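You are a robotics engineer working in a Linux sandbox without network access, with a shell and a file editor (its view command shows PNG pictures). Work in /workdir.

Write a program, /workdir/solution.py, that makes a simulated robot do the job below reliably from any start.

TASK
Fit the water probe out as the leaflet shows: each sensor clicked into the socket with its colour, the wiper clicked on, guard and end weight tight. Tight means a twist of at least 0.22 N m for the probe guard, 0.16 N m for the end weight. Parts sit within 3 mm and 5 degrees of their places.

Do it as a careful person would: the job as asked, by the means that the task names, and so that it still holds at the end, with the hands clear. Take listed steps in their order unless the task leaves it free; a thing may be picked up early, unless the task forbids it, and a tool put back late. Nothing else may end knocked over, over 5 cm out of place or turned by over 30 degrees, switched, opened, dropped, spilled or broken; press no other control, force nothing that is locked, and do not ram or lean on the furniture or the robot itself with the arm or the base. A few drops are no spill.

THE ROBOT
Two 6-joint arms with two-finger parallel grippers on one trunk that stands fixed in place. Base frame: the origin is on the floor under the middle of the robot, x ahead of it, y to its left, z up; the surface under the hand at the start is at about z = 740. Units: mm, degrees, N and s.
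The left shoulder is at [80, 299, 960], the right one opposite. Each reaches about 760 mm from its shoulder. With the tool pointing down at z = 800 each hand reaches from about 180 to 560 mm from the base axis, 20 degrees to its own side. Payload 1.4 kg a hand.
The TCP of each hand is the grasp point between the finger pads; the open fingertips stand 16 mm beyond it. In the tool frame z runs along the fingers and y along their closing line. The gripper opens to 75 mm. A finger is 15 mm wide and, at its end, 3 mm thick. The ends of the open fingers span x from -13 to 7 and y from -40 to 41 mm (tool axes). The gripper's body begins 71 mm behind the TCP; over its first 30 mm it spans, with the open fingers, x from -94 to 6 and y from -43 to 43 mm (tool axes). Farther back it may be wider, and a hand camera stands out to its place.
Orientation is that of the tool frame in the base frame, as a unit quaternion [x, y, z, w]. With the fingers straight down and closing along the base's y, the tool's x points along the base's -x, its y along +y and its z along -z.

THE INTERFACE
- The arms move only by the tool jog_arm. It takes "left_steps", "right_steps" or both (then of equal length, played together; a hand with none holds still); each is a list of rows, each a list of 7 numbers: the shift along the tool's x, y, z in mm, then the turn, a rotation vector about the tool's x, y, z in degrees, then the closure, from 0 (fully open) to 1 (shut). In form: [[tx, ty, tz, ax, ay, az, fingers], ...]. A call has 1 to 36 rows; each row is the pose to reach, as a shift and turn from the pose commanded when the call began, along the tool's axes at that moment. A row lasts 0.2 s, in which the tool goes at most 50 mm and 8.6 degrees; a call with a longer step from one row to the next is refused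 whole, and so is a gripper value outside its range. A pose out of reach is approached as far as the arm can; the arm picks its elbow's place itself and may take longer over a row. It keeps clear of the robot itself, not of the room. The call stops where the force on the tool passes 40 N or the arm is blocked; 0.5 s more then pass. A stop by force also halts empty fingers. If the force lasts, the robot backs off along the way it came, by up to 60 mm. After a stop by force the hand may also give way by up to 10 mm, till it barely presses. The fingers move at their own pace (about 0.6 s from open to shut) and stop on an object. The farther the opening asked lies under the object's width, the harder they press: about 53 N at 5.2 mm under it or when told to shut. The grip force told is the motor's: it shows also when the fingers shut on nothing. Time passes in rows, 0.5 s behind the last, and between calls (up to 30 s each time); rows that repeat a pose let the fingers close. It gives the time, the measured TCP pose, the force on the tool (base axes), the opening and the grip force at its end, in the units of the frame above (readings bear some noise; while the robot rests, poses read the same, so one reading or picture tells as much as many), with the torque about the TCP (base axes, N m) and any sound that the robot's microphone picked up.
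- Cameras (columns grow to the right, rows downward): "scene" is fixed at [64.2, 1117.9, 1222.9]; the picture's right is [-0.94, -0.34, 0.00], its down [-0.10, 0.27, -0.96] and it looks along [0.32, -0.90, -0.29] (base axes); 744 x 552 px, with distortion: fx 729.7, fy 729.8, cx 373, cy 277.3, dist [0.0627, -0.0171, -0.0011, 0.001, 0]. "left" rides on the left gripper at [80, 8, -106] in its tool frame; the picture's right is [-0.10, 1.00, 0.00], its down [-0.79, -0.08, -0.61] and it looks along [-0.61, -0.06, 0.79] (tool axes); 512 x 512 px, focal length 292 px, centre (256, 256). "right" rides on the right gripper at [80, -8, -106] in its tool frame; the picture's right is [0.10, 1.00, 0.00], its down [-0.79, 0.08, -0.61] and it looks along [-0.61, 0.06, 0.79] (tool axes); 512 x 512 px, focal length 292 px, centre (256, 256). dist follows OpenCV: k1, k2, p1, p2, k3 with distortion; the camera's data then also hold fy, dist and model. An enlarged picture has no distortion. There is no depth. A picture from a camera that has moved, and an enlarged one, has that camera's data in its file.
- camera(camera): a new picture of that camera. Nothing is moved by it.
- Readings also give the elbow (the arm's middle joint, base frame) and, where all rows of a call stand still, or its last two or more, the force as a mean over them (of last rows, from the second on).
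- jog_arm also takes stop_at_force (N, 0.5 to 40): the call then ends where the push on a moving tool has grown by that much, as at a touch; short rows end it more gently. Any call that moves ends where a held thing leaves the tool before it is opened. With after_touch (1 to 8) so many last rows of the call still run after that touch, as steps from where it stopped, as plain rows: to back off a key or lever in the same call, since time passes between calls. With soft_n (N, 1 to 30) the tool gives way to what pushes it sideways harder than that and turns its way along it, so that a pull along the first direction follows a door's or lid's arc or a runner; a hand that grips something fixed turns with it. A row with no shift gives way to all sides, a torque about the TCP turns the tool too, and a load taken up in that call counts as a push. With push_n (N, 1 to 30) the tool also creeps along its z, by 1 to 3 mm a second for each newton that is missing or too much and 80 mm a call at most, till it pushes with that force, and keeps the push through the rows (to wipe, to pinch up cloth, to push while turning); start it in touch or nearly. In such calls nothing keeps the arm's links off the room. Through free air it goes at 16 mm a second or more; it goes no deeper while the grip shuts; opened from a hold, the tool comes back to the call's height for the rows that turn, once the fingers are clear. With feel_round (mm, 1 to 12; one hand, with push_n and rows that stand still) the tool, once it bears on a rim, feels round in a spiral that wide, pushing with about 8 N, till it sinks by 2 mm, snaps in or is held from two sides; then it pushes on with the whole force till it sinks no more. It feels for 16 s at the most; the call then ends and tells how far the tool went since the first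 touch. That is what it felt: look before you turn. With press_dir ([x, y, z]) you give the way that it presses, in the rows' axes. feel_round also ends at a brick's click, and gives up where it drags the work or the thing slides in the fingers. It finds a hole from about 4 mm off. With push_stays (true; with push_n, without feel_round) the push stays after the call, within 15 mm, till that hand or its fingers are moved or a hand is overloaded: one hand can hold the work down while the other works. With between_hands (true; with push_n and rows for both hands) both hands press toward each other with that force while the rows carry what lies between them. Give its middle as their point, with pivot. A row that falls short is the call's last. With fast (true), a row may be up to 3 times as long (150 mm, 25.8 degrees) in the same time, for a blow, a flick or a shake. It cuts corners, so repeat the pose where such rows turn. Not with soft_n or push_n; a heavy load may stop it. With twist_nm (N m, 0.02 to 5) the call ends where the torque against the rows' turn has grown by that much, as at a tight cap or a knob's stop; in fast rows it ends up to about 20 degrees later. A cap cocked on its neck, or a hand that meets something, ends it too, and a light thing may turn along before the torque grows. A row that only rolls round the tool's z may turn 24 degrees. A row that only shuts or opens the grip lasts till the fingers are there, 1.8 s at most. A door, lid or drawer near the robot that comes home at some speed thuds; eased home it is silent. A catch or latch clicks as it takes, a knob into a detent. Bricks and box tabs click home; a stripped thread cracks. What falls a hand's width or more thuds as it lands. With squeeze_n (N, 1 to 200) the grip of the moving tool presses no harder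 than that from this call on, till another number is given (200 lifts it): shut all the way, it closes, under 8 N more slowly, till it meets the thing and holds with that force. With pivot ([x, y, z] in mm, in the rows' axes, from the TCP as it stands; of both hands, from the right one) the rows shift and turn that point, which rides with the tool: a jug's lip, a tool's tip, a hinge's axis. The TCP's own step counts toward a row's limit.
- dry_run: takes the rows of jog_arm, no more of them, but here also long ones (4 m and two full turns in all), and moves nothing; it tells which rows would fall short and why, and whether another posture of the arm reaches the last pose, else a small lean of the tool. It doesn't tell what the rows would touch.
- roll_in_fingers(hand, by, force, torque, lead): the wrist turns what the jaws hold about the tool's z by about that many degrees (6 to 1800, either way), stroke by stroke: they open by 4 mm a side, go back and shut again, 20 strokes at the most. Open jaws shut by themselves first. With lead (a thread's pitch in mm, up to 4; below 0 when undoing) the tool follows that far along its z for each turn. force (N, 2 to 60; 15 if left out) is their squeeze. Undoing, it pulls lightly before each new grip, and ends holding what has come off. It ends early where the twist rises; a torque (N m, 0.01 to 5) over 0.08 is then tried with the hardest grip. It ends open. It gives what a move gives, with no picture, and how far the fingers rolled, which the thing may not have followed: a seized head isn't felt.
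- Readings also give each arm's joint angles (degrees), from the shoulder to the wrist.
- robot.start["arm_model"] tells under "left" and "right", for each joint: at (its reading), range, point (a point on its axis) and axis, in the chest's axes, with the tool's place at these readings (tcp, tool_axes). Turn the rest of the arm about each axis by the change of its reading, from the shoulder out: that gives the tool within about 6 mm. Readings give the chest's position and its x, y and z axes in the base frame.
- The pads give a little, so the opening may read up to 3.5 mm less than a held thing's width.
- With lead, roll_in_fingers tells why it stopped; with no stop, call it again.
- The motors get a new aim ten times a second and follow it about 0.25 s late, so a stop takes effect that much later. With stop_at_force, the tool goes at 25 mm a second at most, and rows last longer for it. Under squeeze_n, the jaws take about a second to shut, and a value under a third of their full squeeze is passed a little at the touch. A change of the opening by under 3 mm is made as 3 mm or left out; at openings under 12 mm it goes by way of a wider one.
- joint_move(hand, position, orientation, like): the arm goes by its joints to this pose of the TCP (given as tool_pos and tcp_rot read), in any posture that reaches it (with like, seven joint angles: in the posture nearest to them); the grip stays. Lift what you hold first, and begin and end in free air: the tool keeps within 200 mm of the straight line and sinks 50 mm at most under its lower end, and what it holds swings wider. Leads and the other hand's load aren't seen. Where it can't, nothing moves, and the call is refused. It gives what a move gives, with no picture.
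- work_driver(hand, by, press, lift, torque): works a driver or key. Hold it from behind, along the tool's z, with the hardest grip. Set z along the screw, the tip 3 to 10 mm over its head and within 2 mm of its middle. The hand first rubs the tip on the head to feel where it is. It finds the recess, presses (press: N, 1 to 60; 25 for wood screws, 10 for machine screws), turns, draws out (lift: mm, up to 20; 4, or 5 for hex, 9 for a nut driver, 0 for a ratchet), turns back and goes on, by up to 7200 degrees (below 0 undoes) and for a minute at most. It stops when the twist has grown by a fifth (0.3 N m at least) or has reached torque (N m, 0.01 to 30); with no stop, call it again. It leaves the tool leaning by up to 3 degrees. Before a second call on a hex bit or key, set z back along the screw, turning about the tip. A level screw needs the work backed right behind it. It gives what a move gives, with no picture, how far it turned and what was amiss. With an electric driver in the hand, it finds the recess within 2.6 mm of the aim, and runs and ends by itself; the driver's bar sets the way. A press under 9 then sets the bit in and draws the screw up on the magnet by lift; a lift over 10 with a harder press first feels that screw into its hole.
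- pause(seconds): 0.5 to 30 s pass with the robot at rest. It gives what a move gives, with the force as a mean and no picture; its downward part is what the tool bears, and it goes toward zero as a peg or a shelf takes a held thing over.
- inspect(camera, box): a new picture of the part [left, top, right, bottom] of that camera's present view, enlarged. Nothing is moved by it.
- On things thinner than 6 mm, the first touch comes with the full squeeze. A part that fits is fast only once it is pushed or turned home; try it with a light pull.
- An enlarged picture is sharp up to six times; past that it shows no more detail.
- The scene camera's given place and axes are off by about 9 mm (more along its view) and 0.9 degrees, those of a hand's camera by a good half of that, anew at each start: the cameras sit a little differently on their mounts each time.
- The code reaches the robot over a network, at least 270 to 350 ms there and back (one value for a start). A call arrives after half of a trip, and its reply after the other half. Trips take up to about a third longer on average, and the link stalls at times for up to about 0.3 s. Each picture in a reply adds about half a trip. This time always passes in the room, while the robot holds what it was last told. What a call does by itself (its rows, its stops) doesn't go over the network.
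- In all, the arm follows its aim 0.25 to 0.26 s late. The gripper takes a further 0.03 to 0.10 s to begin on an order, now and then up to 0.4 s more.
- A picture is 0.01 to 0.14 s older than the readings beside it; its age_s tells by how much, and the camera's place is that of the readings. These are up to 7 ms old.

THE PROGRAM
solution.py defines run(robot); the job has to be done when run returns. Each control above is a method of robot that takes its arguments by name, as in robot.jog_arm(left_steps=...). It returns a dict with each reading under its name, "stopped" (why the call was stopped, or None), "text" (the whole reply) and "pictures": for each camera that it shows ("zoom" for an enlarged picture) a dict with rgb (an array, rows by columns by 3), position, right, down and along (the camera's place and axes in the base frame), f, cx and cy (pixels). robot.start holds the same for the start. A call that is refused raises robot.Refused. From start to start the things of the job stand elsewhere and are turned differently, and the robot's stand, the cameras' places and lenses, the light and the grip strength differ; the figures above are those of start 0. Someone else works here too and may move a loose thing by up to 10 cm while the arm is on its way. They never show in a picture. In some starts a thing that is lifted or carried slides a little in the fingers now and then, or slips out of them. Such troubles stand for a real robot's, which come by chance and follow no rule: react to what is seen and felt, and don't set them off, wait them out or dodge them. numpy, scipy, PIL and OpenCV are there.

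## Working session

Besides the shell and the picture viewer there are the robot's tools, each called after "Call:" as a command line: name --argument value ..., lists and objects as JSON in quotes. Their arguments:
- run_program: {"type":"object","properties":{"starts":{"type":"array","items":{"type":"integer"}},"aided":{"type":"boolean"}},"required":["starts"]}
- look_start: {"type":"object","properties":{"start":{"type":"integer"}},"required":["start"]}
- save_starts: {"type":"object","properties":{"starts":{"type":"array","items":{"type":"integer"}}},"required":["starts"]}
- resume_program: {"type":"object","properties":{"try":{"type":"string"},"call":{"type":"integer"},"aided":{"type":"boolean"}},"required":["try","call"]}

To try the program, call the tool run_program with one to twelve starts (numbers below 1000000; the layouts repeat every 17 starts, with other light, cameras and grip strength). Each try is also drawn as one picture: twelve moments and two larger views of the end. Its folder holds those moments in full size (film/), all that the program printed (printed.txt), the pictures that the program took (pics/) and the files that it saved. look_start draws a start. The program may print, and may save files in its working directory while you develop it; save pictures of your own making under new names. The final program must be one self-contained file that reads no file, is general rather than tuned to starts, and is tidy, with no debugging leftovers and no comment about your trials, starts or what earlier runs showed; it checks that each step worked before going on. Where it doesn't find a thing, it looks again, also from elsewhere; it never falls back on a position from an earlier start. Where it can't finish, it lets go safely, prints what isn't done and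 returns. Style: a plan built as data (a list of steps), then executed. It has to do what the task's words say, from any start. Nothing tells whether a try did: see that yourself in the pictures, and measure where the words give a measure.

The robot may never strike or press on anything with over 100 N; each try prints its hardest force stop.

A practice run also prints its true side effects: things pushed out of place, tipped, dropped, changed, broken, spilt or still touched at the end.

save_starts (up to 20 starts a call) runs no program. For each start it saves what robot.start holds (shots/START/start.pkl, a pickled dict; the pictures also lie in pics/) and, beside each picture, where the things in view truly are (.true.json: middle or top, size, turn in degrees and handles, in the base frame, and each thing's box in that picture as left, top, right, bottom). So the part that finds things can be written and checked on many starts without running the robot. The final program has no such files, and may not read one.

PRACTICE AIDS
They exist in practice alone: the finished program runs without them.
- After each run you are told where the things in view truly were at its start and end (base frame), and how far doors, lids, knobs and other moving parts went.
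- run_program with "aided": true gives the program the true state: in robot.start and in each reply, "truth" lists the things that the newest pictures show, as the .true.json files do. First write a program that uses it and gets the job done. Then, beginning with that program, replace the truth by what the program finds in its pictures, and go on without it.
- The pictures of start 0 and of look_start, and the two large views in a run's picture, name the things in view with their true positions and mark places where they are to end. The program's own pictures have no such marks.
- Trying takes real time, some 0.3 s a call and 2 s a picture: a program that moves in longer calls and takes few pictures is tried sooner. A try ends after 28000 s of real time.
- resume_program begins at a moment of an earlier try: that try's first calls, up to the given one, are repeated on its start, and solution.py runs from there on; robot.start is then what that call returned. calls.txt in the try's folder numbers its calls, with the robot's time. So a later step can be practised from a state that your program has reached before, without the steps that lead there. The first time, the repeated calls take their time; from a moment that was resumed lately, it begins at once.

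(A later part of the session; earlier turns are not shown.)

```bash
cd /workdir && cat src/k_fit.py src/l_main.py
```

```text
# ------------------------------------------------------------------ fitting the parts

THREAD_PITCH = 2.0
HARDEST_PUSH = 56
FINGERTIP = vec(6, 0, 16)


class Fitter(Handler):
    """Brings parts to the probe and makes them fast. seat_seen is where the last gauging saw the part's seat."""

    seat_seen = None

    def see_probe(self, hand, also=(), near=None):
        """The probe's pose as this hand sees it from where it is, and the picture, which shows these bodies too.
        near is where it was last seen while the arm is bent by a load."""
        at = self.things[PROBE].pose if near is None else near
        fitted = [KINDS[name] for name in self.fitted]
        whole = Group((self.things[PROBE].shape, pose()), *((part.shape, part.seat) for part in fitted))
        top = max([0] + [part.seat[2, 3] + 2 * part.middle[2] for part in fitted])
        low = min([max(top - 95, -28)] + [(body.pose - at)[2, 3] - 40 for body in also])
        rims = [28 * heading(azimuth) + z * UP for azimuth in range(0, 360, 45) for z in (low, top)]
        for radius, enough in ((6 if near is None else 10, 0.55), (14, 0.45)):
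            seen = Body(whole, at, slack(radius, 0.4))
            view = hand.view(np.vstack([apply(at, rims), *map(around, also)]))
            view.blockers += [body for body in self.room.others(PROBE, *self.fitted) if body not in also]
            score = settle(view, seen, radius, also)
            note("probe", view, [seen, *also], hand, hand.load, round(score, 2), (seen.pose - at)[:3, 3], rotvec_of(seen.pose @ inv(at)), fitted=list(self.fitted))  # DEV
            if score > enough:
                view.blockers.append(seen)
                return seen.pose, view
        raise Trouble("the probe is not to be made out")

    def see_seat(self, hand):
        """Measures the load and its seat in one picture. Returns the seat's pose."""
        part = KINDS[hand.load]
        probe, view = self.see_probe(hand, [Body(part.shape, hand.load_pose)])
        self.look_at_load(hand, view)
        say("rel", rel(hand, probe @ part.seat), true_rel(hand.load))  # DEV
        return probe @ part.seat

    def gauge(self, hand, name, highest, least=0.6):
        """How far above its seat the part sits. If it agrees less than least with the picture, it is missing."""
        part = KINDS[name]
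        probe, view = self.see_probe(hand, [self.things[name]])
        self.seat_seen = seat = probe @ part.seat
        trials = []
        for height, skew in itertools.product(np.arange(0, highest + 1, 1.5), part.skews):
            tilt = 0.4 + norm(skew[:2]) / 4
            trial = Body(part.shape, seat @ pose(height * UP, rotation(skew)), slack((0.5, 0.5, 1), (tilt, tilt, 3)))
            fit(view, trial, (1, 0.7, 0.5, 0.4))
            trials.append((view.agreement(trial)[0] - norm(skew) / 200, inv(seat) @ trial.pose))
        score, off = max(trials, key=lambda trial: trial[0])
        best = Body(part.shape, seat @ off)  # DEV
        note("gauge", view, [best], hand, name, round(view.agreement(best)[0], 2), (inv(seat) @ best.pose)[:3, 3], rotvec_of(inv(seat) @ best.pose), true_rel(name))  # DEV
        if score < least:
            self.miss(name)
            return None
        self.things[name].pose = self.seat_of(name) @ upright(off[2, 3] * UP, azimuth_of(off[:3, 0]))
        return off[2, 3]

    def tool_for(self, hand, seat, height):
        """The tool pose, turned least from the present one, that holds the load this high above its seat."""
        at, now = seat @ pose((0, 0, height)), hand.load_pose
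        if KINDS[hand.load].is_round:
            at = pose(at[:3, 3], rotation(swing(now[:3, 2], at[:3, 2])) @ now[:3, :3])
        return at @ inv(hand.held)

    def align(self, hand, height):
        """Brings the load this high above its seat. Returns the seat.
        Each correction ends with the same little motion, so that the joints' friction stays alike."""
        for _ in range(6):
            seat = self.see_seat(hand)
            goal = self.tool_for(hand, seat, height)
            off = (goal @ hand.held - hand.load_pose)[:3, 3]
            if norm(off[:2]) < 0.9 and abs(off[2]) < 2.5 and norm(rotvec_of(goal @ inv(hand.tool))) < 1.5:
                break
            hand.go(shifted(goal, 4 * UP + 2 * goal[:3, 1]), goal, stride=5)
        return seat

    def circle(self, hand, about, radius):
        """Bears down lightly and goes round this tool pose, so that the load drops into what it has just missed."""
        bearing = nudged(about, give(hand.side, about, -5 * UP))
        inward = azimuth_of(arm_base(hand.side) - about[:3, 3])
        hand.move(*(shifted(bearing, radius * heading(inward + turn)) for turn in range(-30, 390, 30)), bearing)
        hand.ease_off()

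    def enter(self, hand, seat, gate, below):
        """Lets the load down through one of its gates, and on to below if nothing holds it up.
        What is to drop to its seat only has to be centred, as a fingertip may keep it from going in."""
        part = KINDS[hand.load]
        inside = max(gate - 2, (gate + part.rest) / 2)
        for radius in (0, 2, 3.5, 5, 6.5):
            if radius:
                self.circle(hand, self.tool_for(hand, seat, gate - 2), radius)
            self.lower(hand, self.tool_for(hand, seat, max(below, gate - 12)), step=4)
            say("lowered", gate, radius, round(hand.height_over(seat), 1), hand.force, true_rel(hand.load))  # DEV
            if gate < part.blind:
                if hand.height_over(seat) < gate - 6:
                    return
                seat = shifted(seat, hand.force * (0.08, 0.08, 0))
                continue
            aside, height = hand.off(self.see_seat(hand))
            if height < inside and aside < 4.5 or part.let_go and radius and aside < 1.2:
                if below < gate - 12:
                    self.lower(hand, self.tool_for(hand, seat, below), step=12)
                return
            if aside > 2.5:
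                hand.go(self.tool_for(hand, seat, gate + 6), stride=5)
                seat = self.align(hand, gate + 4)
        raise Trouble(f"the {hand.load} does not go in")

    def insert(self, hand):
        """Takes the load over its seat and down through its gates, till it rests."""
        name, part = hand.load, KINDS[hand.load]
        choice = seating(self.room, hand, name, hand.grip)
        if choice.ease <= 0:
            raise Trouble(f"the {name} cannot be brought to its place")
        seat = self.seat_of(name)
        self.travel(hand, shifted(choice.tool, (part.gates[0] + 20 - part.let_go) * UP))
        for gate, below in zip(part.gates, [gate + 4 for gate in part.gates[1:]] + [part.rest - 1.5]):
            if gate > part.blind:
                seat = self.align(hand, gate + 4)
            self.enter(hand, seat, gate, below)

    def press(self, hand):
        """Pushes straight down, harder and harder, till it clicks or gives way; then takes the push back.
        The arm bends more than its readings tell, so the camera keeps the tool on its line.
        Returns whether the load may have latched, as it has not merely slid."""
        line, eased, gone = hand.tool, hand.aim, np.zeros(3)
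        first = probe = self.see_probe(hand)[0]
        try:
            for force in range(4, HARDEST_PUSH, 4):
                harder = nudged(hand.aim, give(hand.side, line, -4 * UP))
                if self.link.heard_click() or hand.move(shifted(harder, -0.8 * gone * (1, 1, 0)), stride=2, turn=1):
                    break
                probe, depth = self.see_probe(hand, near=probe)[0], gone[2]
                gone = (first @ inv(probe) @ hand.tool - line)[:3, 3]
                say("press", force, (hand.tool - line)[:3, 3], "true", gone, hand.force, self.link.heard_click())  # DEV
                if norm(gone[:2]) > 6 or depth - gone[2] > 2:
                    return False
                if force > 8 and depth - gone[2] > 0.65:
                    break
            return True
        finally:
            hand.move(shifted(eased, min(gone[2], 0) * UP), stride=4)

    def resists_pull(self, hand):
        """Whether the load stays where it is at a light pull."""
        line, eased, before = hand.tool, hand.aim, self.see_probe(hand)[0]
        hand.move(shifted(line, 8 * UP), stride=2)
        risen = (before @ inv(self.see_probe(hand, near=before)[0]) @ hand.tool - line)[2, 3]
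        say("pull", round(risen, 2), hand.force, true_rel(hand.load))  # DEV
        hand.move(eased, stride=2)
        return risen < 0.8 and not self.link.heard_pop()

    def look_on_probe(self, name):
        part = KINDS[name]
        choice = best_of(seating(self.room, hand, name, grip) for hand in self.hands for grip in part.grips)
        if choice:
            self.things[name] = Body(part.shape, self.seat_of(name))
            self.travel(choice.hand, self.stand_off(choice, name, 45, 15))
            self.gauge(choice.hand, name, part.gates[-1], least=0.72)

    def look_on_table(self, name):
        self.search([thing for thing in LOOSE if thing not in self.fitted], fallen=name)

    def find_again(self, name):
        """Looks for a part that is not where it was, first where the hands are."""
        at_probe = any(norm((hand.tool - self.seat_of(name))[:2, 3]) < 85 for hand in self.hands)
        for look in (self.look_on_probe, self.look_on_table)[::1 if at_probe else -1]:
            look(name)
            if name in self.things:
                return
        raise Trouble(f"the {name} is nowhere to be seen")

    def height_of(self, hand, name, highest=9):
        height = self.gauge(hand, name, highest)
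        if height is None:
            raise Trouble(f"the {name} is not on the probe")
        return height

    def tamp(self, name):
        """Presses the ring down with a fingertip on either side of the neck. Returns the hand."""
        seat = self.seat_of(name)
        self.things[name] = Body(KINDS[name].shape, seat)
        choice = best_of(holding(self.room, hand, name, seat, grip) for hand in self.hands for grip in TAMPS)
        if choice is None:
            raise Trouble(f"the {name} cannot be reached")
        hand = choice.hand
        hand.closure = 1 - choice.grip.opening / 75
        self.travel(hand, shifted(choice.tool, 28 * UP))
        tool = self.see_probe(hand)[0] @ inv(self.things[PROBE].pose) @ choice.tool
        self.reach(hand, shifted(tool, 24 * UP))
        self.lower(hand, shifted(tool, -11 * UP), step=4)
        hand.go(shifted(tool, 28 * UP), stride=12)
        return hand

    def slip_on(self, name):
        """Lets the ring go over the neck, down which it slides; if it sticks, it is pressed down."""
        if not self.is_on_seat(name, 25):
            hand = self.take(name)
            say("engagement", apply(inv(hand.held), FINGERTIP)[2])  # DEV
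            if apply(inv(hand.held), FINGERTIP)[2] < 1.2:
                self.put_down(hand, hand.origin)
                raise Trouble(f"the {name} sits too deep in the fingers")
            self.insert(hand)
            self.let_go(hand, self.seat_of(name), 14)
            height = self.gauge(hand, name, 24)
            if height is not None and height < 1.5:
                return
        if self.height_of(self.tamp(name), name, 24) > 1.5:
            raise Trouble(f"the {name} is stuck on the neck")

    def square_up(self, name):
        """Turns a part that is not round, and the shaft under it, till it points the way that the leaflet shows.
        Which way it points is seen from above."""
        hand = max(self.hands, key=lambda hand: (hand.grip in KINDS[name].grips, hand.tool[2, 3] < 1000))
        hand.closure = 1 - hand.grip.opening / 75
        for allowed in (2, 2, 2.5, 3, 3.5):
            self.travel(hand, backed(self.seat_of(name) @ hand.grip.tool, 15, 72))
            self.height_of(hand, name)
            off = inv(self.seat_of(name)) @ self.things[name].pose
            skew = azimuth_of(off[:3, 0])
            if abs(skew) < allowed:
                return
            hand.go(backed(self.seat_seen @ off @ hand.grip.tool, 15, 25), stride=15)
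            tool = self.see_probe(hand)[0] @ KINDS[name].seat @ off @ hand.grip.tool
            self.reach(hand, tool)
            hand.set_gap(0)
            hand.move(turned(hand.aim, -skew * UP, (tool @ inv(hand.grip.tool))[:3, 3]), rest=1)
            hand.set_gap(hand.grip.opening)
            self.withdraw(hand)
        raise Trouble(f"the {name} points the wrong way")

    def push_home(self, name):
        """Sets the part into its socket and presses till it is heard to click or resists a pull."""
        hand = self.take(name)
        self.link.sounds = ""
        self.insert(hand)
        for _ in range(5):
            may_hold = self.press(hand)
            clicked = self.link.heard_click()
            aside, height = (0, 0) if clicked else hand.off(self.see_seat(hand))
            if aside > 4.5 or angle_between(hand.load_pose[:3, 2], UP) > 6 and not clicked:
                break
            if clicked or may_hold and height < 2.5 and self.resists_pull(hand):
                self.let_go(hand, self.seat_of(name))
                if self.height_of(hand, name) < (2 if clicked else 0.9) and not self.link.heard_pop():
                    return
                break
            self.link.sounds = ""
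        raise Trouble(f"the {name} has not clicked in")

    def click_in(self, name):
        if not (self.link.heard_click() and self.is_on_seat(name, 2)):
            self.push_home(name)
        if not KINDS[name].is_round:
            self.square_up(name)
            if self.link.heard_pop():
                raise Trouble(f"the {name} has come loose")

    def turn(self, hand, axis, angle, **options):
        """Turns the command clockwise about the vertical through axis, following the thread down."""
        turns = np.linspace(0, angle, 1 + int(np.ceil(angle / 7)))[1:]
        return hand.move(*(shifted(turned(hand.aim, -turn * UP, axis), -turn / 360 * THREAD_PITCH * UP)
                           for turn in turns), turn=7.1, **options)

    def tighten(self, hand, axis, twist):
        """Turns on in small steps. Returns whether the torque has shown well over this twist several times."""
        shown = 0
        for _ in range(10):
            self.turn(hand, axis, 3, rest=2)
            shown += hand.twist_about(axis) > twist + 0.2
            say("twist", round(hand.twist_about(axis), 2))  # DEV
            if shown == 3:
                return True
        return False

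    def screw_on(self, name):
        """Sets the part on its thread, turns it a little so that it stays, and screws it home."""
        part, hand = KINDS[name], None
        if not self.is_on_seat(name, part.rest + 1):
            hand = self.take(name)
            self.insert(hand)
            axis = hand.load_pose[:3, 3]
            ahead = [turned(hand.tool, -turn * UP, axis) for turn in range(5, 50, 5)]
            self.turn(hand, axis, 5 * np.cumprod(self.room.ease(hand, ahead, 75) > 10).sum() + 1)
            self.let_go(hand, self.seat_of(name) @ pose((0, 0, part.rest)))
        self.screw_home(name, hand)

    def screw_home(self, name, hand):
        """Turns the part stroke by stroke till it is down on its seat and tight."""
        part = KINDS[name]
        sweep = best_of(sweeps(self.room, self.hands, name, hand))
        if sweep is None:
            raise Trouble(f"there is no room to turn the {name}")
        hand, axis = sweep.hand, self.seat_of(name)[:3, 3]
        hand.closure, start = 0, shifted(sweep.tool, part.rest * UP)
        self.travel(hand, backed(start, 50, 10))
        self.reach(hand, backed(start, 15, 0), tries=1)
        tight = False
        for _ in range(int(3 * 360 * part.rest / THREAD_PITCH / sweep.goal)):
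            height = self.height_of(hand, name)
            if tight and height < 1.2:
                return self.withdraw(hand)
            axis = self.seat_seen[:3, 3]
            start = shifted(sweep.tool, axis - self.seat_of(name)[:3, 3] + height * UP)
            self.reach(hand, start, within=1.2, tries=2)
            hand.set_gap(0, squeeze_n=150 * part.twist + 5)
            stopped = self.turn(hand, axis, sweep.goal, twist_nm=0.3)
            left = sweep.goal - wrap(azimuth_of(start[:3, 1]) - azimuth_of(hand.tool[:3, 1]))
            say("stroke", hand.gap, round(left), round(hand.twist_about(axis), 2), bool(stopped), true_rel(name))  # DEV
            tight = bool(stopped) and left > 30 and self.tighten(hand, axis, part.twist)
            hand.set_gap(75)
            back = wrap(azimuth_of(start[:3, 1]) - azimuth_of(hand.tool[:3, 1]))
            way_back = [turned(start, -turn * UP, axis) for turn in np.linspace(back, 0, 2 + int(back / 6))]
            hand.move(*way_back, turn=7.1, rest=1)
        raise Trouble(f"the {name} does not get tight")

    def tick_off(self, name):
        self.fitted.append(name)
        self.things[name].pose = self.seat_of(name)

    def back_out(self, hand):
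        """Takes the load straight up, if it is among its gates."""
        aside, height = hand.off(self.seat_of(hand.load))
        rise = KINDS[hand.load].gates[0] + 20 - height
        if aside < 30 and rise > 0:
            hand.go(shifted(hand.tool, rise * UP), stride=6)

    def get_free(self, for_good=False):
        """Takes the hands out of whatever they were at. A load goes back where it stood, unless it is a light one
        that can be fitted as it is held."""
        for hand in self.hands:
            if hand.load:
                self.back_out(hand)
                if for_good or isinstance(KINDS[hand.load], Screw) or hand.grip not in KINDS[hand.load].grips:
                    self.put_down(hand, hand.origin)
            elif hand.closure > 0.9:
                hand.set_gap(min(hand.gap + 20, 75), squeeze_n=200)
                self.withdraw(hand)

    def stand_back(self):
        """Puts back what a hand still holds, and parks the hands."""
        for _ in range(3):
            with contextlib.suppress(Trouble):
                self.get_free(for_good=True)
        for hand in self.hands:
            with contextlib.suppress(Trouble):
                self.drive(hand, lookout(hand, 50))


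# ------------------------------------------------------------------ the job

ATTEMPTS = 6
Step = collections.namedtuple("Step", "part action")


def make_plan(probe):
    """The leaflet's steps, for the probe at this pose. Far sockets are filled before near ones."""
    sensors = sorted(SENSORS, key=lambda name: -norm((probe @ KINDS[name].seat)[:3, 3] - arm_base(1)))
    return [Step(RING, Fitter.slip_on),
            *(Step(sensor, Fitter.click_in) for sensor in sensors),
            Step(SHAFT, Fitter.click_in),
            Step(BRUSH, Fitter.click_in),
            Step(GUARD, Fitter.screw_on),
            Step(WEIGHT, Fitter.screw_on)]


def carry_out(bench, step):
    """Does one step of the plan, taking it up again from where things stand if its checks fail."""
    for attempt in range(1, ATTEMPTS + 1):
        checkpoint(bench.link.robot, bench, step.part); say("STEP", step.part, round(_time.process_time()), bench.link.reading["t"])  # DEV
        try:
            bench.get_free()
            if step.part not in bench.things and all(hand.load != step.part for hand in bench.hands):
                bench.find_again(step.part)
            step.action(bench, step.part)
            return bench.tick_off(step.part)
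        except Trouble as trouble:
            say("TROUBLE", trouble, true_rel(step.part))  # DEV
            if attempt == ATTEMPTS:
                raise
            print(f"Trying again: {trouble}.")


def run(robot):
    bench = begin(robot, *RESUME, Fitter) if RESUME else Fitter(robot)  # DEV
    try:
        if not RESUME:  # DEV
            bench.get_bearings()
            bench.search(LOOSE)
        for step in make_plan(bench.things[PROBE].pose):
            if step.part in bench.fitted: continue  # DEV
            carry_out(bench, step)
    except (Trouble, robot.Refused) as trouble:
        print(f"Stopped: {trouble}.")
    except Exception: say(traceback.format_exc()[-900:]); print("CRASH")  # DEV
    bench.stand_back()
    left = [name for name in PARTS if name not in bench.fitted]
    print(f"Not done: {', '.join(left)}." if left else "The probe is fitted out.")
    save_log()  # DEV
```

```bash
cd /workdir && cat src/d_vision.py src/c_parts.py; cat mk.sh exp0.py t_ck.py
```

```text
# ------------------------------------------------------------------ fitting shapes to pictures

class Body:
    """A shape at a pose. slack gives how far a fit may shift (mm) and turn (degrees) it, as a
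    6 x 6 covariance in base axes; a body without slack stays where it is."""

    def __init__(self, shape, at, slack=None):
        self.shape, self.pose, self.slack = shape, at.copy(), slack


def slack(shift, turn, axes=np.eye(3)):
    both = np.kron(np.eye(2), axes)
    return both @ np.diag(np.r_[np.ones(3) * shift, np.ones(3) * turn] ** 2) @ both.T


def sample(image, pixels):
    at = pixels.astype(np.float32)
    return cv2.remap(image, at[..., 0], at[..., 1], cv2.INTER_LINEAR, borderMode=cv2.BORDER_REPLICATE)


class View:
    """A picture without distortion, with the camera's pose and the bodies that may hide things in it."""

    def __init__(self, picture):
        self.f, self.centre = picture["f"], vec(picture["cx"], picture["cy"]) - 0.5
        rgb = np.ascontiguousarray(picture["rgb"], np.uint8)
        if picture.get("dist") is not None:
            ideal = np.array([[self.f, 0, self.centre[0]], [0, self.f, self.centre[1]], [0, 0, 1]])
            real = ideal.copy()
            real[1, 1] = picture.get("fy", self.f)
            rgb = cv2.undistort(rgb, real, vec(*picture["dist"]), None, ideal)
        axes = np.column_stack([picture["right"], picture["down"], picture["along"]])
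        self.pose = pose(picture["position"], Rotation.from_matrix(axes).as_matrix())
        self.rgb, self.size = rgb, vec(rgb.shape[1], rgb.shape[0])
        self.tone = np.sqrt(rgb.astype(np.float32) + 4) * 12
        self.blockers, self._blurred = [], {}

    @property
    def eye(self):
        return self.pose[:3, 3]

    def blurred(self, sigma):
        sigma = max(round(sigma * 2) / 2, 0.8)
        if sigma not in self._blurred:
            self._blurred[sigma] = cv2.GaussianBlur(self.tone, (0, 0), sigma)
        return self._blurred[sigma]

    def paint(self, cue):
        """For each pixel, from 0 to 1, whether it has the cue's colour, taking the table's as neutral."""
        tint = self.rgb / np.median(self.rgb[::4, ::4].reshape(-1, 3), axis=0).clip(20)
        level = tint.mean(2)
        if cue is DARK:
            return np.clip((0.78 - level) / 0.2, 0, 1).astype(np.float32)
        chroma = (tint - level[..., None]) / (level[..., None] + 0.15)
        amount = chroma @ cue
        pure = amount > 0.88 * np.linalg.norm(chroma, axis=2)
        return (pure * np.clip((amount - 0.15) / 0.15, 0, 1)).astype(np.float32)

    def roughness(self, pixels):
        return abs(sample(self.blurred(1), pixels[None]) - sample(self.blurred(2.5), pixels[None]))[0].max(1)

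    def is_blank(self, body):
        """Whether the picture shows no edges where the body has none."""
        blank = body.shape.blank
        return not blank or np.percentile(self.roughness(self.project(apply(body.pose, blank))), 85) < 2.5

    def like_table(self, pixels):
        """Whether the picture is even around each pixel, and about as bright as most of it is."""
        rough = np.max([self.roughness(pixels + step) for step in itertools.product((-4, 0, 4), repeat=2)], axis=0)
        level = sample(self.tone, pixels[None])[0].mean(1) / np.median(self.tone[::4, ::4])
        return (rough < 3) & (abs(level - 1) < 0.15)

    def depth(self, points):
        return (np.asarray(points) - self.eye) @ self.pose[:3, 2]

    def project(self, points):
        local = apply(inv(self.pose), points)
        return self.centre + self.f * local[..., :2] / np.maximum(local[..., 2:], 1)

    def contains(self, pixels, border=3):
        return ((pixels > border) & (pixels < self.size - 1 - border)).all(-1)

    def hidden(self, points, bodies=()):
        hidden = np.zeros(len(points), bool)
        for body in [*self.blockers, *bodies]:
            back = inv(body.pose)
            hidden |= body.shape.hides(apply(back, self.eye), apply(back, points), 0.6)
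        return hidden

    def outline(self, body, others=(), whole=False):
        """The body's visible edge points: place, pixel, the picture's direction to the inner side, and cue.
        whole keeps those too that are outside the picture or behind other things."""
        rows, seen = body.shape.edges(apply(inv(body.pose), self.eye))
        rows = rows[seen]
        points, axes = apply(body.pose, rows[:, :3]), body.pose[:3, :3]
        pixels = self.project(points)
        tangent = self.project(points + 0.1 * rows[:, 3:6] @ axes.T) - pixels
        inner = self.project(points + 0.1 * rows[:, 6:9] @ axes.T) - pixels
        length = np.maximum(np.linalg.norm(tangent, axis=1, keepdims=True), 1e-9)
        normal = tangent[:, ::-1] * [1, -1] / length
        normal *= np.where((normal * inner).sum(1, keepdims=True) < 0, -1, 1)
        depth = self.depth(points)
        keep = (depth > 20) & (length[:, 0] * depth > 0.015 * self.f)
        if not whole:
            keep &= self.contains(pixels) & ~self.hidden(points, [other for other in others if other is not body])
        return points[keep], pixels[keep], normal[keep], rows[keep, 9:]

    def contrast(self, pixels, normal, cues, reach):
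        """How strong an edge there is at each offset along each normal."""
        step = max(0.5, reach / 12)
        offsets = np.arange(-np.ceil(reach / step) - 2, np.ceil(reach / step) + 3) * step
        sigma = max(step, 0.8)
        grid = pixels[:, None] + offsets[None, :, None] * normal[:, None]
        profile = np.mean([sample(self.blurred(sigma), grid + aside * normal[:, None, ::-1] * [1, -1])
                           for aside in (-2 * sigma, 0, 2 * sigma)], axis=0)
        slope = (profile[:, 2:] - profile[:, :-2]) * (1.25 * np.hypot(sigma, 0.8) / step)
        strength = np.where(cues.any(1)[:, None], np.einsum("nkc,nc->nk", slope, cues).clip(0),
                            np.linalg.norm(slope, axis=2))
        return offsets[1:-1], strength

    def match(self, pixels, normal, cues, reach):
        """The offset of the likeliest edge along each normal, and how far it can be trusted."""
        offsets, strength = self.contrast(pixels, normal, cues, reach)
        before, here, after = strength[:, :-2], strength[:, 1:-1], strength[:, 2:]
        trust = np.where((here > before) & (here >= after), here ** 2 / (here ** 2 + 14 ** 2), 0)
        best = (trust * np.exp(-0.7 * (offsets[1:-1] / reach) ** 2)).argmax(1)
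        pick = np.arange(len(best)), best
        bend = np.minimum(before[pick] - 2 * here[pick] + after[pick], -1e-6)
        fine = np.clip(0.5 * (before[pick] - after[pick]) / bend, -0.5, 0.5)
        return offsets[1:-1][best] + fine * (offsets[1] - offsets[0]), trust[pick]

    def agreement(self, body, others=(), within=0.5):
        """The share of the body's outline that the picture shows, and the number of points tried."""
        points, pixels, normal, cues = self.outline(body, others)
        if len(points) < 8:
            return 0.0, len(points)
        reach = max(1.2, within * self.f / np.median(self.depth(points)))
        offset, trust = self.match(pixels, normal, cues, 1.5 * reach)
        return float(np.mean((abs(offset) < reach) & (trust > 0.2))), len(points)


def nudged(at, change):
    return shifted(turned(at, change[3:], at[:3, 3]), change[:3])


def fit(view, body, reaches):
    """Moves the body, within its slack, till its outline lies on the picture's edges.
    Each round looks for edges within the next reach (mm)."""
    prior, moved = np.linalg.inv(body.slack), np.zeros(6)
    for reach in reaches:
        points, pixels, normal, cues = view.outline(body)
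        if len(points) < 4:
            return
        depth = view.depth(points)
        span = max(2.0, reach * view.f / np.median(depth))
        offsets, trust = view.match(pixels, normal, cues, span)
        slant = -(normal * (pixels - view.centre)).sum(1) / view.f
        pull = np.column_stack([normal, slant]) @ view.pose[:3, :3].T * (view.f / depth)[:, None]
        rows = np.hstack([pull, np.radians(np.cross(points - body.pose[:3, 3], pull))])
        change = np.zeros(6)
        for width in (1.0, 0.6, 0.35, 0.25, 0.2):
            weight = trust / (1 + ((offsets - rows @ change) / (width * span)) ** 2) ** 2 / (0.4 * span) ** 2
            weighted = rows.T * weight
            change = np.linalg.solve(prior + weighted @ rows, weighted @ offsets - prior @ moved)
        moved += change
        body.pose = nudged(body.pose, change)


def slide(view, body, radius, others=()):
    """The sideways shift of the body, within radius (mm), at which its outline suits the picture best."""
    points, pixels, normal, cues = view.outline(body, others)
    if len(points) < 8:
        return np.zeros(3)
    depth = np.median(view.depth(points))
    span = radius * view.f / depth
    step = max(1.0, span / 28)
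    shifts = np.mgrid[-28:29, -28:29].reshape(2, -1).T * span / 28
    some = slice(None, None, 1 + len(points) // 160)
    scores = edge_score(view, pixels[None, some] + shifts[:, None], normal[None, some], cues[some], step).mean(1)
    best = shifts[(scores * np.exp(-0.15 * (shifts ** 2).sum(1) / span ** 2)).argmax()]
    return view.pose[:3, :2] @ best * depth / view.f


def edge_score(view, pixels, normal, cues, sigma):
    """The edge strength, from 0 to 1, for each trial (first axis) under each of its points (second axis)."""
    sigma = max(sigma, 1.0)
    sides = [sample(view.blurred(sigma), pixels + 1.5 * sigma * aside)
             for aside in (normal, -normal, normal[..., ::-1] * [1, -1], normal[..., ::-1] * [-1, 1])]
    across, lengthwise = sides[0] - sides[1], sides[2] - sides[3]
    strength = np.where(cues.any(-1), (across * cues).sum(-1), np.linalg.norm(across, axis=-1))
    strength = (strength - np.linalg.norm(lengthwise, axis=-1)).clip(0)
    return strength / (strength + 12) * view.contains(pixels)


def settle(view, body, radius, others=(), depths=(0,)):
    """Finds the body within radius (mm) of its pose, trying each of the depths. Returns the agreement."""
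    fixed = [Body(other.shape, other.pose) for other in others]
    ray, seen = unit(body.pose[:3, 3] - view.eye), copy.copy(view)
    seen.blockers = view.blockers + fixed
    starts = [shifted(body.pose, depth * ray) for depth in depths]
    starts = [shifted(at, slide(view, Body(body.shape, at), radius, fixed)) for at in starts]
    trials = []
    for at in starts + [body.pose] * (radius < 7):
        trial = Body(body.shape, at, body.slack)
        fit(seen, trial, [r for r in (4, 3, 2.2, 1.5, 1, 0.7, 0.5, 0.4) if r < max(1.6, radius / 3)])
        trials.append((seen.agreement(trial)[0], trial.pose))
    score, body.pose = max(trials, key=lambda trial: trial[0])
    return score


def scan(view, shape, rests, middle, radius, grain, cue=None):
    """Poses with their scores, the likeliest first, of a shape that lies on the table within radius (mm) of middle,
    in one of the rest poses. With a cue, only the outline of the patches of that colour counts."""
    cell = 12 * grain
    steps = np.arange(-np.ceil(radius / cell - 0.5), np.ceil(radius / cell - 0.5) + 1) * cell
    shifts = np.array([(x, y, 0) for x in range(-6, 6) for y in range(-6, 6)]) * grain
    paint = None if cue is None else cv2.GaussianBlur(view.paint(cue), (0, 0), 0.3 * grain * view.f / 500)
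    found = []
    for spot in (vec(middle[0] + x, middle[1] + y, 0) for x in steps for y in steps
                 if np.hypot(x, y) < radius + cell / 2):
        centre = spot + UP * TABLE
        scale = view.f / max(view.depth(centre), 1)
        if view.depth(centre) < 60 or not view.contains(view.project(centre), -cell * scale):
            continue
        for rest in rests:
            at = shifted(rest, spot)
            points, _, normal, cues = view.outline(Body(shape, at), whole=True)
            chosen = np.ones(len(points), bool) if cue is None or cue is DARK else cues @ cue > 0.99
            if cue is DARK:
                beyond = view.eye + 3 * (points - 3 * normal @ view.pose[:3, :2].T - view.eye)
                chosen &= ~shape.hides(apply(inv(at), view.eye), apply(inv(at), beyond), 0)
            chosen = np.flatnonzero(chosen)[::1 + chosen.sum() // 56]
            if len(chosen) < 8 or len(points) < 0.25 * shape.count():
                continue
            trials = view.project(points[chosen] + shifts[:, None])
            if cue is None:
                values = edge_score(view, trials, normal[None, chosen], cues[chosen], 0.5 * grain * scale)
            else:
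                aside = 0.6 * grain * scale * normal[chosen]
                inner = sample(paint, trials + aside) * view.contains(trials)
                if inner.max() < 0.3:
                    break
                values = inner - sample(paint, trials - aside) * view.contains(trials)
            best = values.mean(1).argmax()
            shown = ~view.hidden(points[chosen] + shifts[best])
            found.append((float((values[best] * shown).mean()), shifted(at, shifts[best])))
    tried = []
    for score, at in sorted(found, key=lambda trial: -trial[0]):
        centre = apply(at, shape.skin().mean(0))
        if all(norm(centre - other) > 4 * grain for other in tried):
            tried.append(centre)
            yield score, at

# ------------------------------------------------------------------ the kit
# Every part has its origin at the foot of its axis, with z up as it is fitted.

TABLE = 740.0
CUES = {"red": unit((2, -1, -1)), "blue": unit((-1, -0.15, 1.15)), "yellow": unit((1, 0.7, -1.7)),
        "green": unit((-1.2, 1.6, -0.4)), "orange": unit((1, 0, -1))}
DARK = unit((-1, -1, -1))
COLOURS = ("blue", "red", "green", "yellow")
PROBE_HEIGHT = 110.0
SOCKETS = {colour: 16.6 * heading(45 + 90 * k)[:2] for k, colour in enumerate(COLOURS)}


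def probe_shape(turned_parts=True):
    """The probe in its clamp; the origin is the middle of the face with the sockets."""
    shape = Shape()
    shape.flank(24.5, -23, -12, DARK).circle(24.55, -0.15, DARK, facing=-1).solid(Tube(24.5, -25, -0.3))
    shape.circle(24.5, -25.05, CUES["blue"], (1, -1), facing=1)
    shape.flank(29, -63, -27, CUES["blue"]).circle(29, -64.4, CUES["blue"], (-1, 1), facing=1)
    shape.flank(37.1, -100, -66).circle(37.1, -100.7, facing=1)
    shape.solid(Tube(29, -64.4, -25)).solid(Tube(37.1, -100.7, -64.4))
    if turned_parts:
        for colour, at in SOCKETS.items():
            shape.circle(7.77, 0, CUES[colour], (-1, 0), at).circle(4.8, 0, CUES[colour], (1, 0), at)
        shape.rectangle((-69.3, 69.3), (-49.7, 49.7), -100.7)
        shape.solid(box((-69.3, 69.3), (-49.7, 49.7), (-110, -100.7))).solid(box((-25, 12), (-58, -30), (-95, -64)))
    return shape


def holder_shape():
    return Shape().block((-115, 115), (-28, 28), (0, 25.7), NO_CUE)


def leaflet_shape():
    """A card that leans back along its y: the lower part of its outline, and its grey panel."""
    shape, up = Shape(4), unit((0, 140, 262))
    for (left, right), (low, high), cue in (((-210, 210), (0, 110), NO_CUE), ((105, 196), (31, 96), DARK)):
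        corners = (left, high), (left, low), (right, low), (right, high)
        a, b, c, d = (vec(x, -95, 3) + rise * up for x, rise in corners)
        shape.line(a, b, cue, EX).line(b, c, cue, up).line(c, d, cue, -EX)
    shape.line(d, a, DARK, -up)
    return shape.solid(Hull([(x, y, z) for x in (-209, 209) for y, z in ((-95, 0), (96, 0), (46, 264))]))


def plug_shape():
    """The brass plug at the foot of a sensor or of the wiper shaft."""
    shape = Shape(1.0).flank(3.83, 2, 11.5, CUES["yellow"]).circle(3.72, 0.8, CUES["yellow"], (-1, 1), facing=1)
    return shape.circle(6, 12, inner=(-1, 1), facing=1).solid(Tube(3.7, 0.8, 12))


def sensor_shape(colour):
    shape, cue = plug_shape(), CUES[colour]
    shape.flank(6, 13, 34).flank(5.92, 35, 69, cue).circle(5.92, 34.3, cue, (-1, 1), facing=1)
    if colour in ("green", "yellow"):
        shape.circle(5.92, 69.7, cue, (0, -1), facing=1).flank(6, 70, 75).solid(Tube(5.9, 69, 78))
    else:
        shape.circle(5.92, 69.4, cue, (-1, -1), facing=-1).solid(Tube(4.2, 69, 78))
    return shape.solid(Tube(5.9, 12, 69))


def shaft_shape():
    shape = plug_shape().flank(6, 13, 92).circle(6, 94, facing=-1).flank(3, 95, 100)
    return shape.solid(Tube(5.95, 12, 94)).solid(Tube(3, 94, 102))


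def brush_shape():
    """A hub with an arm along x, under which the bristles hang."""
    shape = Shape(0.7).flank(7, 15.5, 26).circle(7, 14.92, inner=(-1, 1), facing=1)
    shape.circle(7, 24, DARK, (0, 1), facing=1).circle(6.11, 27.95, facing=-1)
    shape.solid(Tube(6.98, 14.92, 27)).solid(Tube(6.09, 27, 27.95))
    shape.cushion((6, 20.47), (-3.43, 3.43), (16.92, 25.9), joined=[(0, 0)])
    return shape.cushion((10.63, 20.14), (-2.7, 2.7), (0.13, 16.92), joined=[(2, 1)])


def ring_shape():
    shape, cue = Shape(), CUES["orange"]
    shape.flank(30, 1, 10, cue).circle(30, 0, cue, (-1, 1), facing=1).circle(30, 11, cue, (-1, -1), facing=-1)
    shape.circle(25.3, 1, cue, (1, 1), facing=-1).circle(25.3, 9.9, cue, (1, -1), facing=1)
    return shape.solid(Tube(30, 0, 11, bore=26.5))


def guard_shape():
    """Two bands joined by bars; the top one is the longer and has the narrower bore."""
    shape = Shape().solid(Tube(28.87, 0, 100, bore=26)).solid(Tube(28.87, 100, 132, bore=22))
    for low, high in ((0, 26), (100, 132)):
        shape.flank(28.87, low + 1, high - 1).circle(28.87, low, inner=(-1, 1)).circle(28.87, high, inner=(-1, -1))
    return shape.circle(26, 0).circle(21, 132)


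def weight_shape():
    shape = Shape().flank(27.85, 9, 17).circle(27.85, 8.25, inner=(-1, 1)).circle(27.85, 18.3, facing=-1)
    shape.circle(25.9, 20.9).flank(20.45, 1.5, 7).circle(19.1, 0, inner=(-1, 1))
    shape.blank = [radius * heading(azimuth) + 21 * UP for radius in (4, 9, 14) for azimuth in range(0, 360, 30)]
    return shape.solid(Tube(27.82, 8.25, 18.3)).solid(Tube(25.87, 18.3, 20.9)).solid(Tube(19.07, 0, 8.25))


@functools.cache
def finger_shape(gap):
    """The gripper in the tool frame."""
    shape = Shape(0.6)
    for side in (-1, 1):
        def at(*points):
            return [(x, side * (gap / 2 + y), z) for x, y, z in points]
        shape.line(*at((5.8, 3.22, 13), (5.8, 6.31, -4)), DARK, -side * EY)
        shape.line(*at((6, 6.79, -10), (5.8, 17.79, -36)), DARK, -side * EY)
        shape.line(*at((-7.8, -0.3, 12), (-46, 2.05, -30)), DARK, side * EY)
        shape.line(*at((4.9, 0.6, 15.75), (6.5, 2, 14.06)), DARK, -UP)
        tip = [(x, y, 16) for x in (6, -7) for y in (0, 2.8)]
        knee = [(x, y, -9) for x in (6, -27) for y in (0.5, 6.8)]
        root = [(x, y, -62) for x in (6, -75) for y in (2, 28)]
        shape.solid(Hull(at(*tip, *knee))).solid(Hull(at(*knee, *root)))
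    return shape.solid(box((-94, 6), (-45, 45), (-101, -62)))

#!/bin/bash
# mk.sh upto exp.py [run call]
cd /workdir; cat src/[a-$1]_*.py devhooks.py expb.py $2 > solution.py
if [ -n "$3" ]; then echo "RESUME=('$3',$4)" >> solution.py; else echo "RESUME=None" >> solution.py; fi
python3 -m py_compile solution.py
"""load a checkpoint offline: B=load('056_start37',384)"""
import glob,sys,os
os.makedirs('/tmp/ckw',exist_ok=True); os.chdir('/tmp/ckw')
src=''.join(open(f).read() for f in sorted(glob.glob('/workdir/src/[a-l]_*.py')))+open('/workdir/devhooks.py').read()+open('/workdir/expb.py').read()
exec(compile(src,'all','exec'),globals())
def load(run,n): return begin(object(),run,n,Fitter)
def logged(run,n,tag=None):
    e=[e for e in pickle.load(open(f'/workdir/runs/{run}/log.pkl','rb')) if e['n']==n and tag in(None,e['tag'])][0]
    rgb=cv2.imdecode(e['jpg'],1)[...,::-1]; P=e['pose']
    v=View(dict(rgb=rgb,f=e['f'],cx=e['centre'][0]+.5,cy=e['centre'][1]+.5,position=P[:3,3],right=P[:3,0],down=P[:3,1],along=P[:3,2]))
    v.blockers=[Body(finger_shape(round(e['gap'])),e['tool'])]
    return v,e
```

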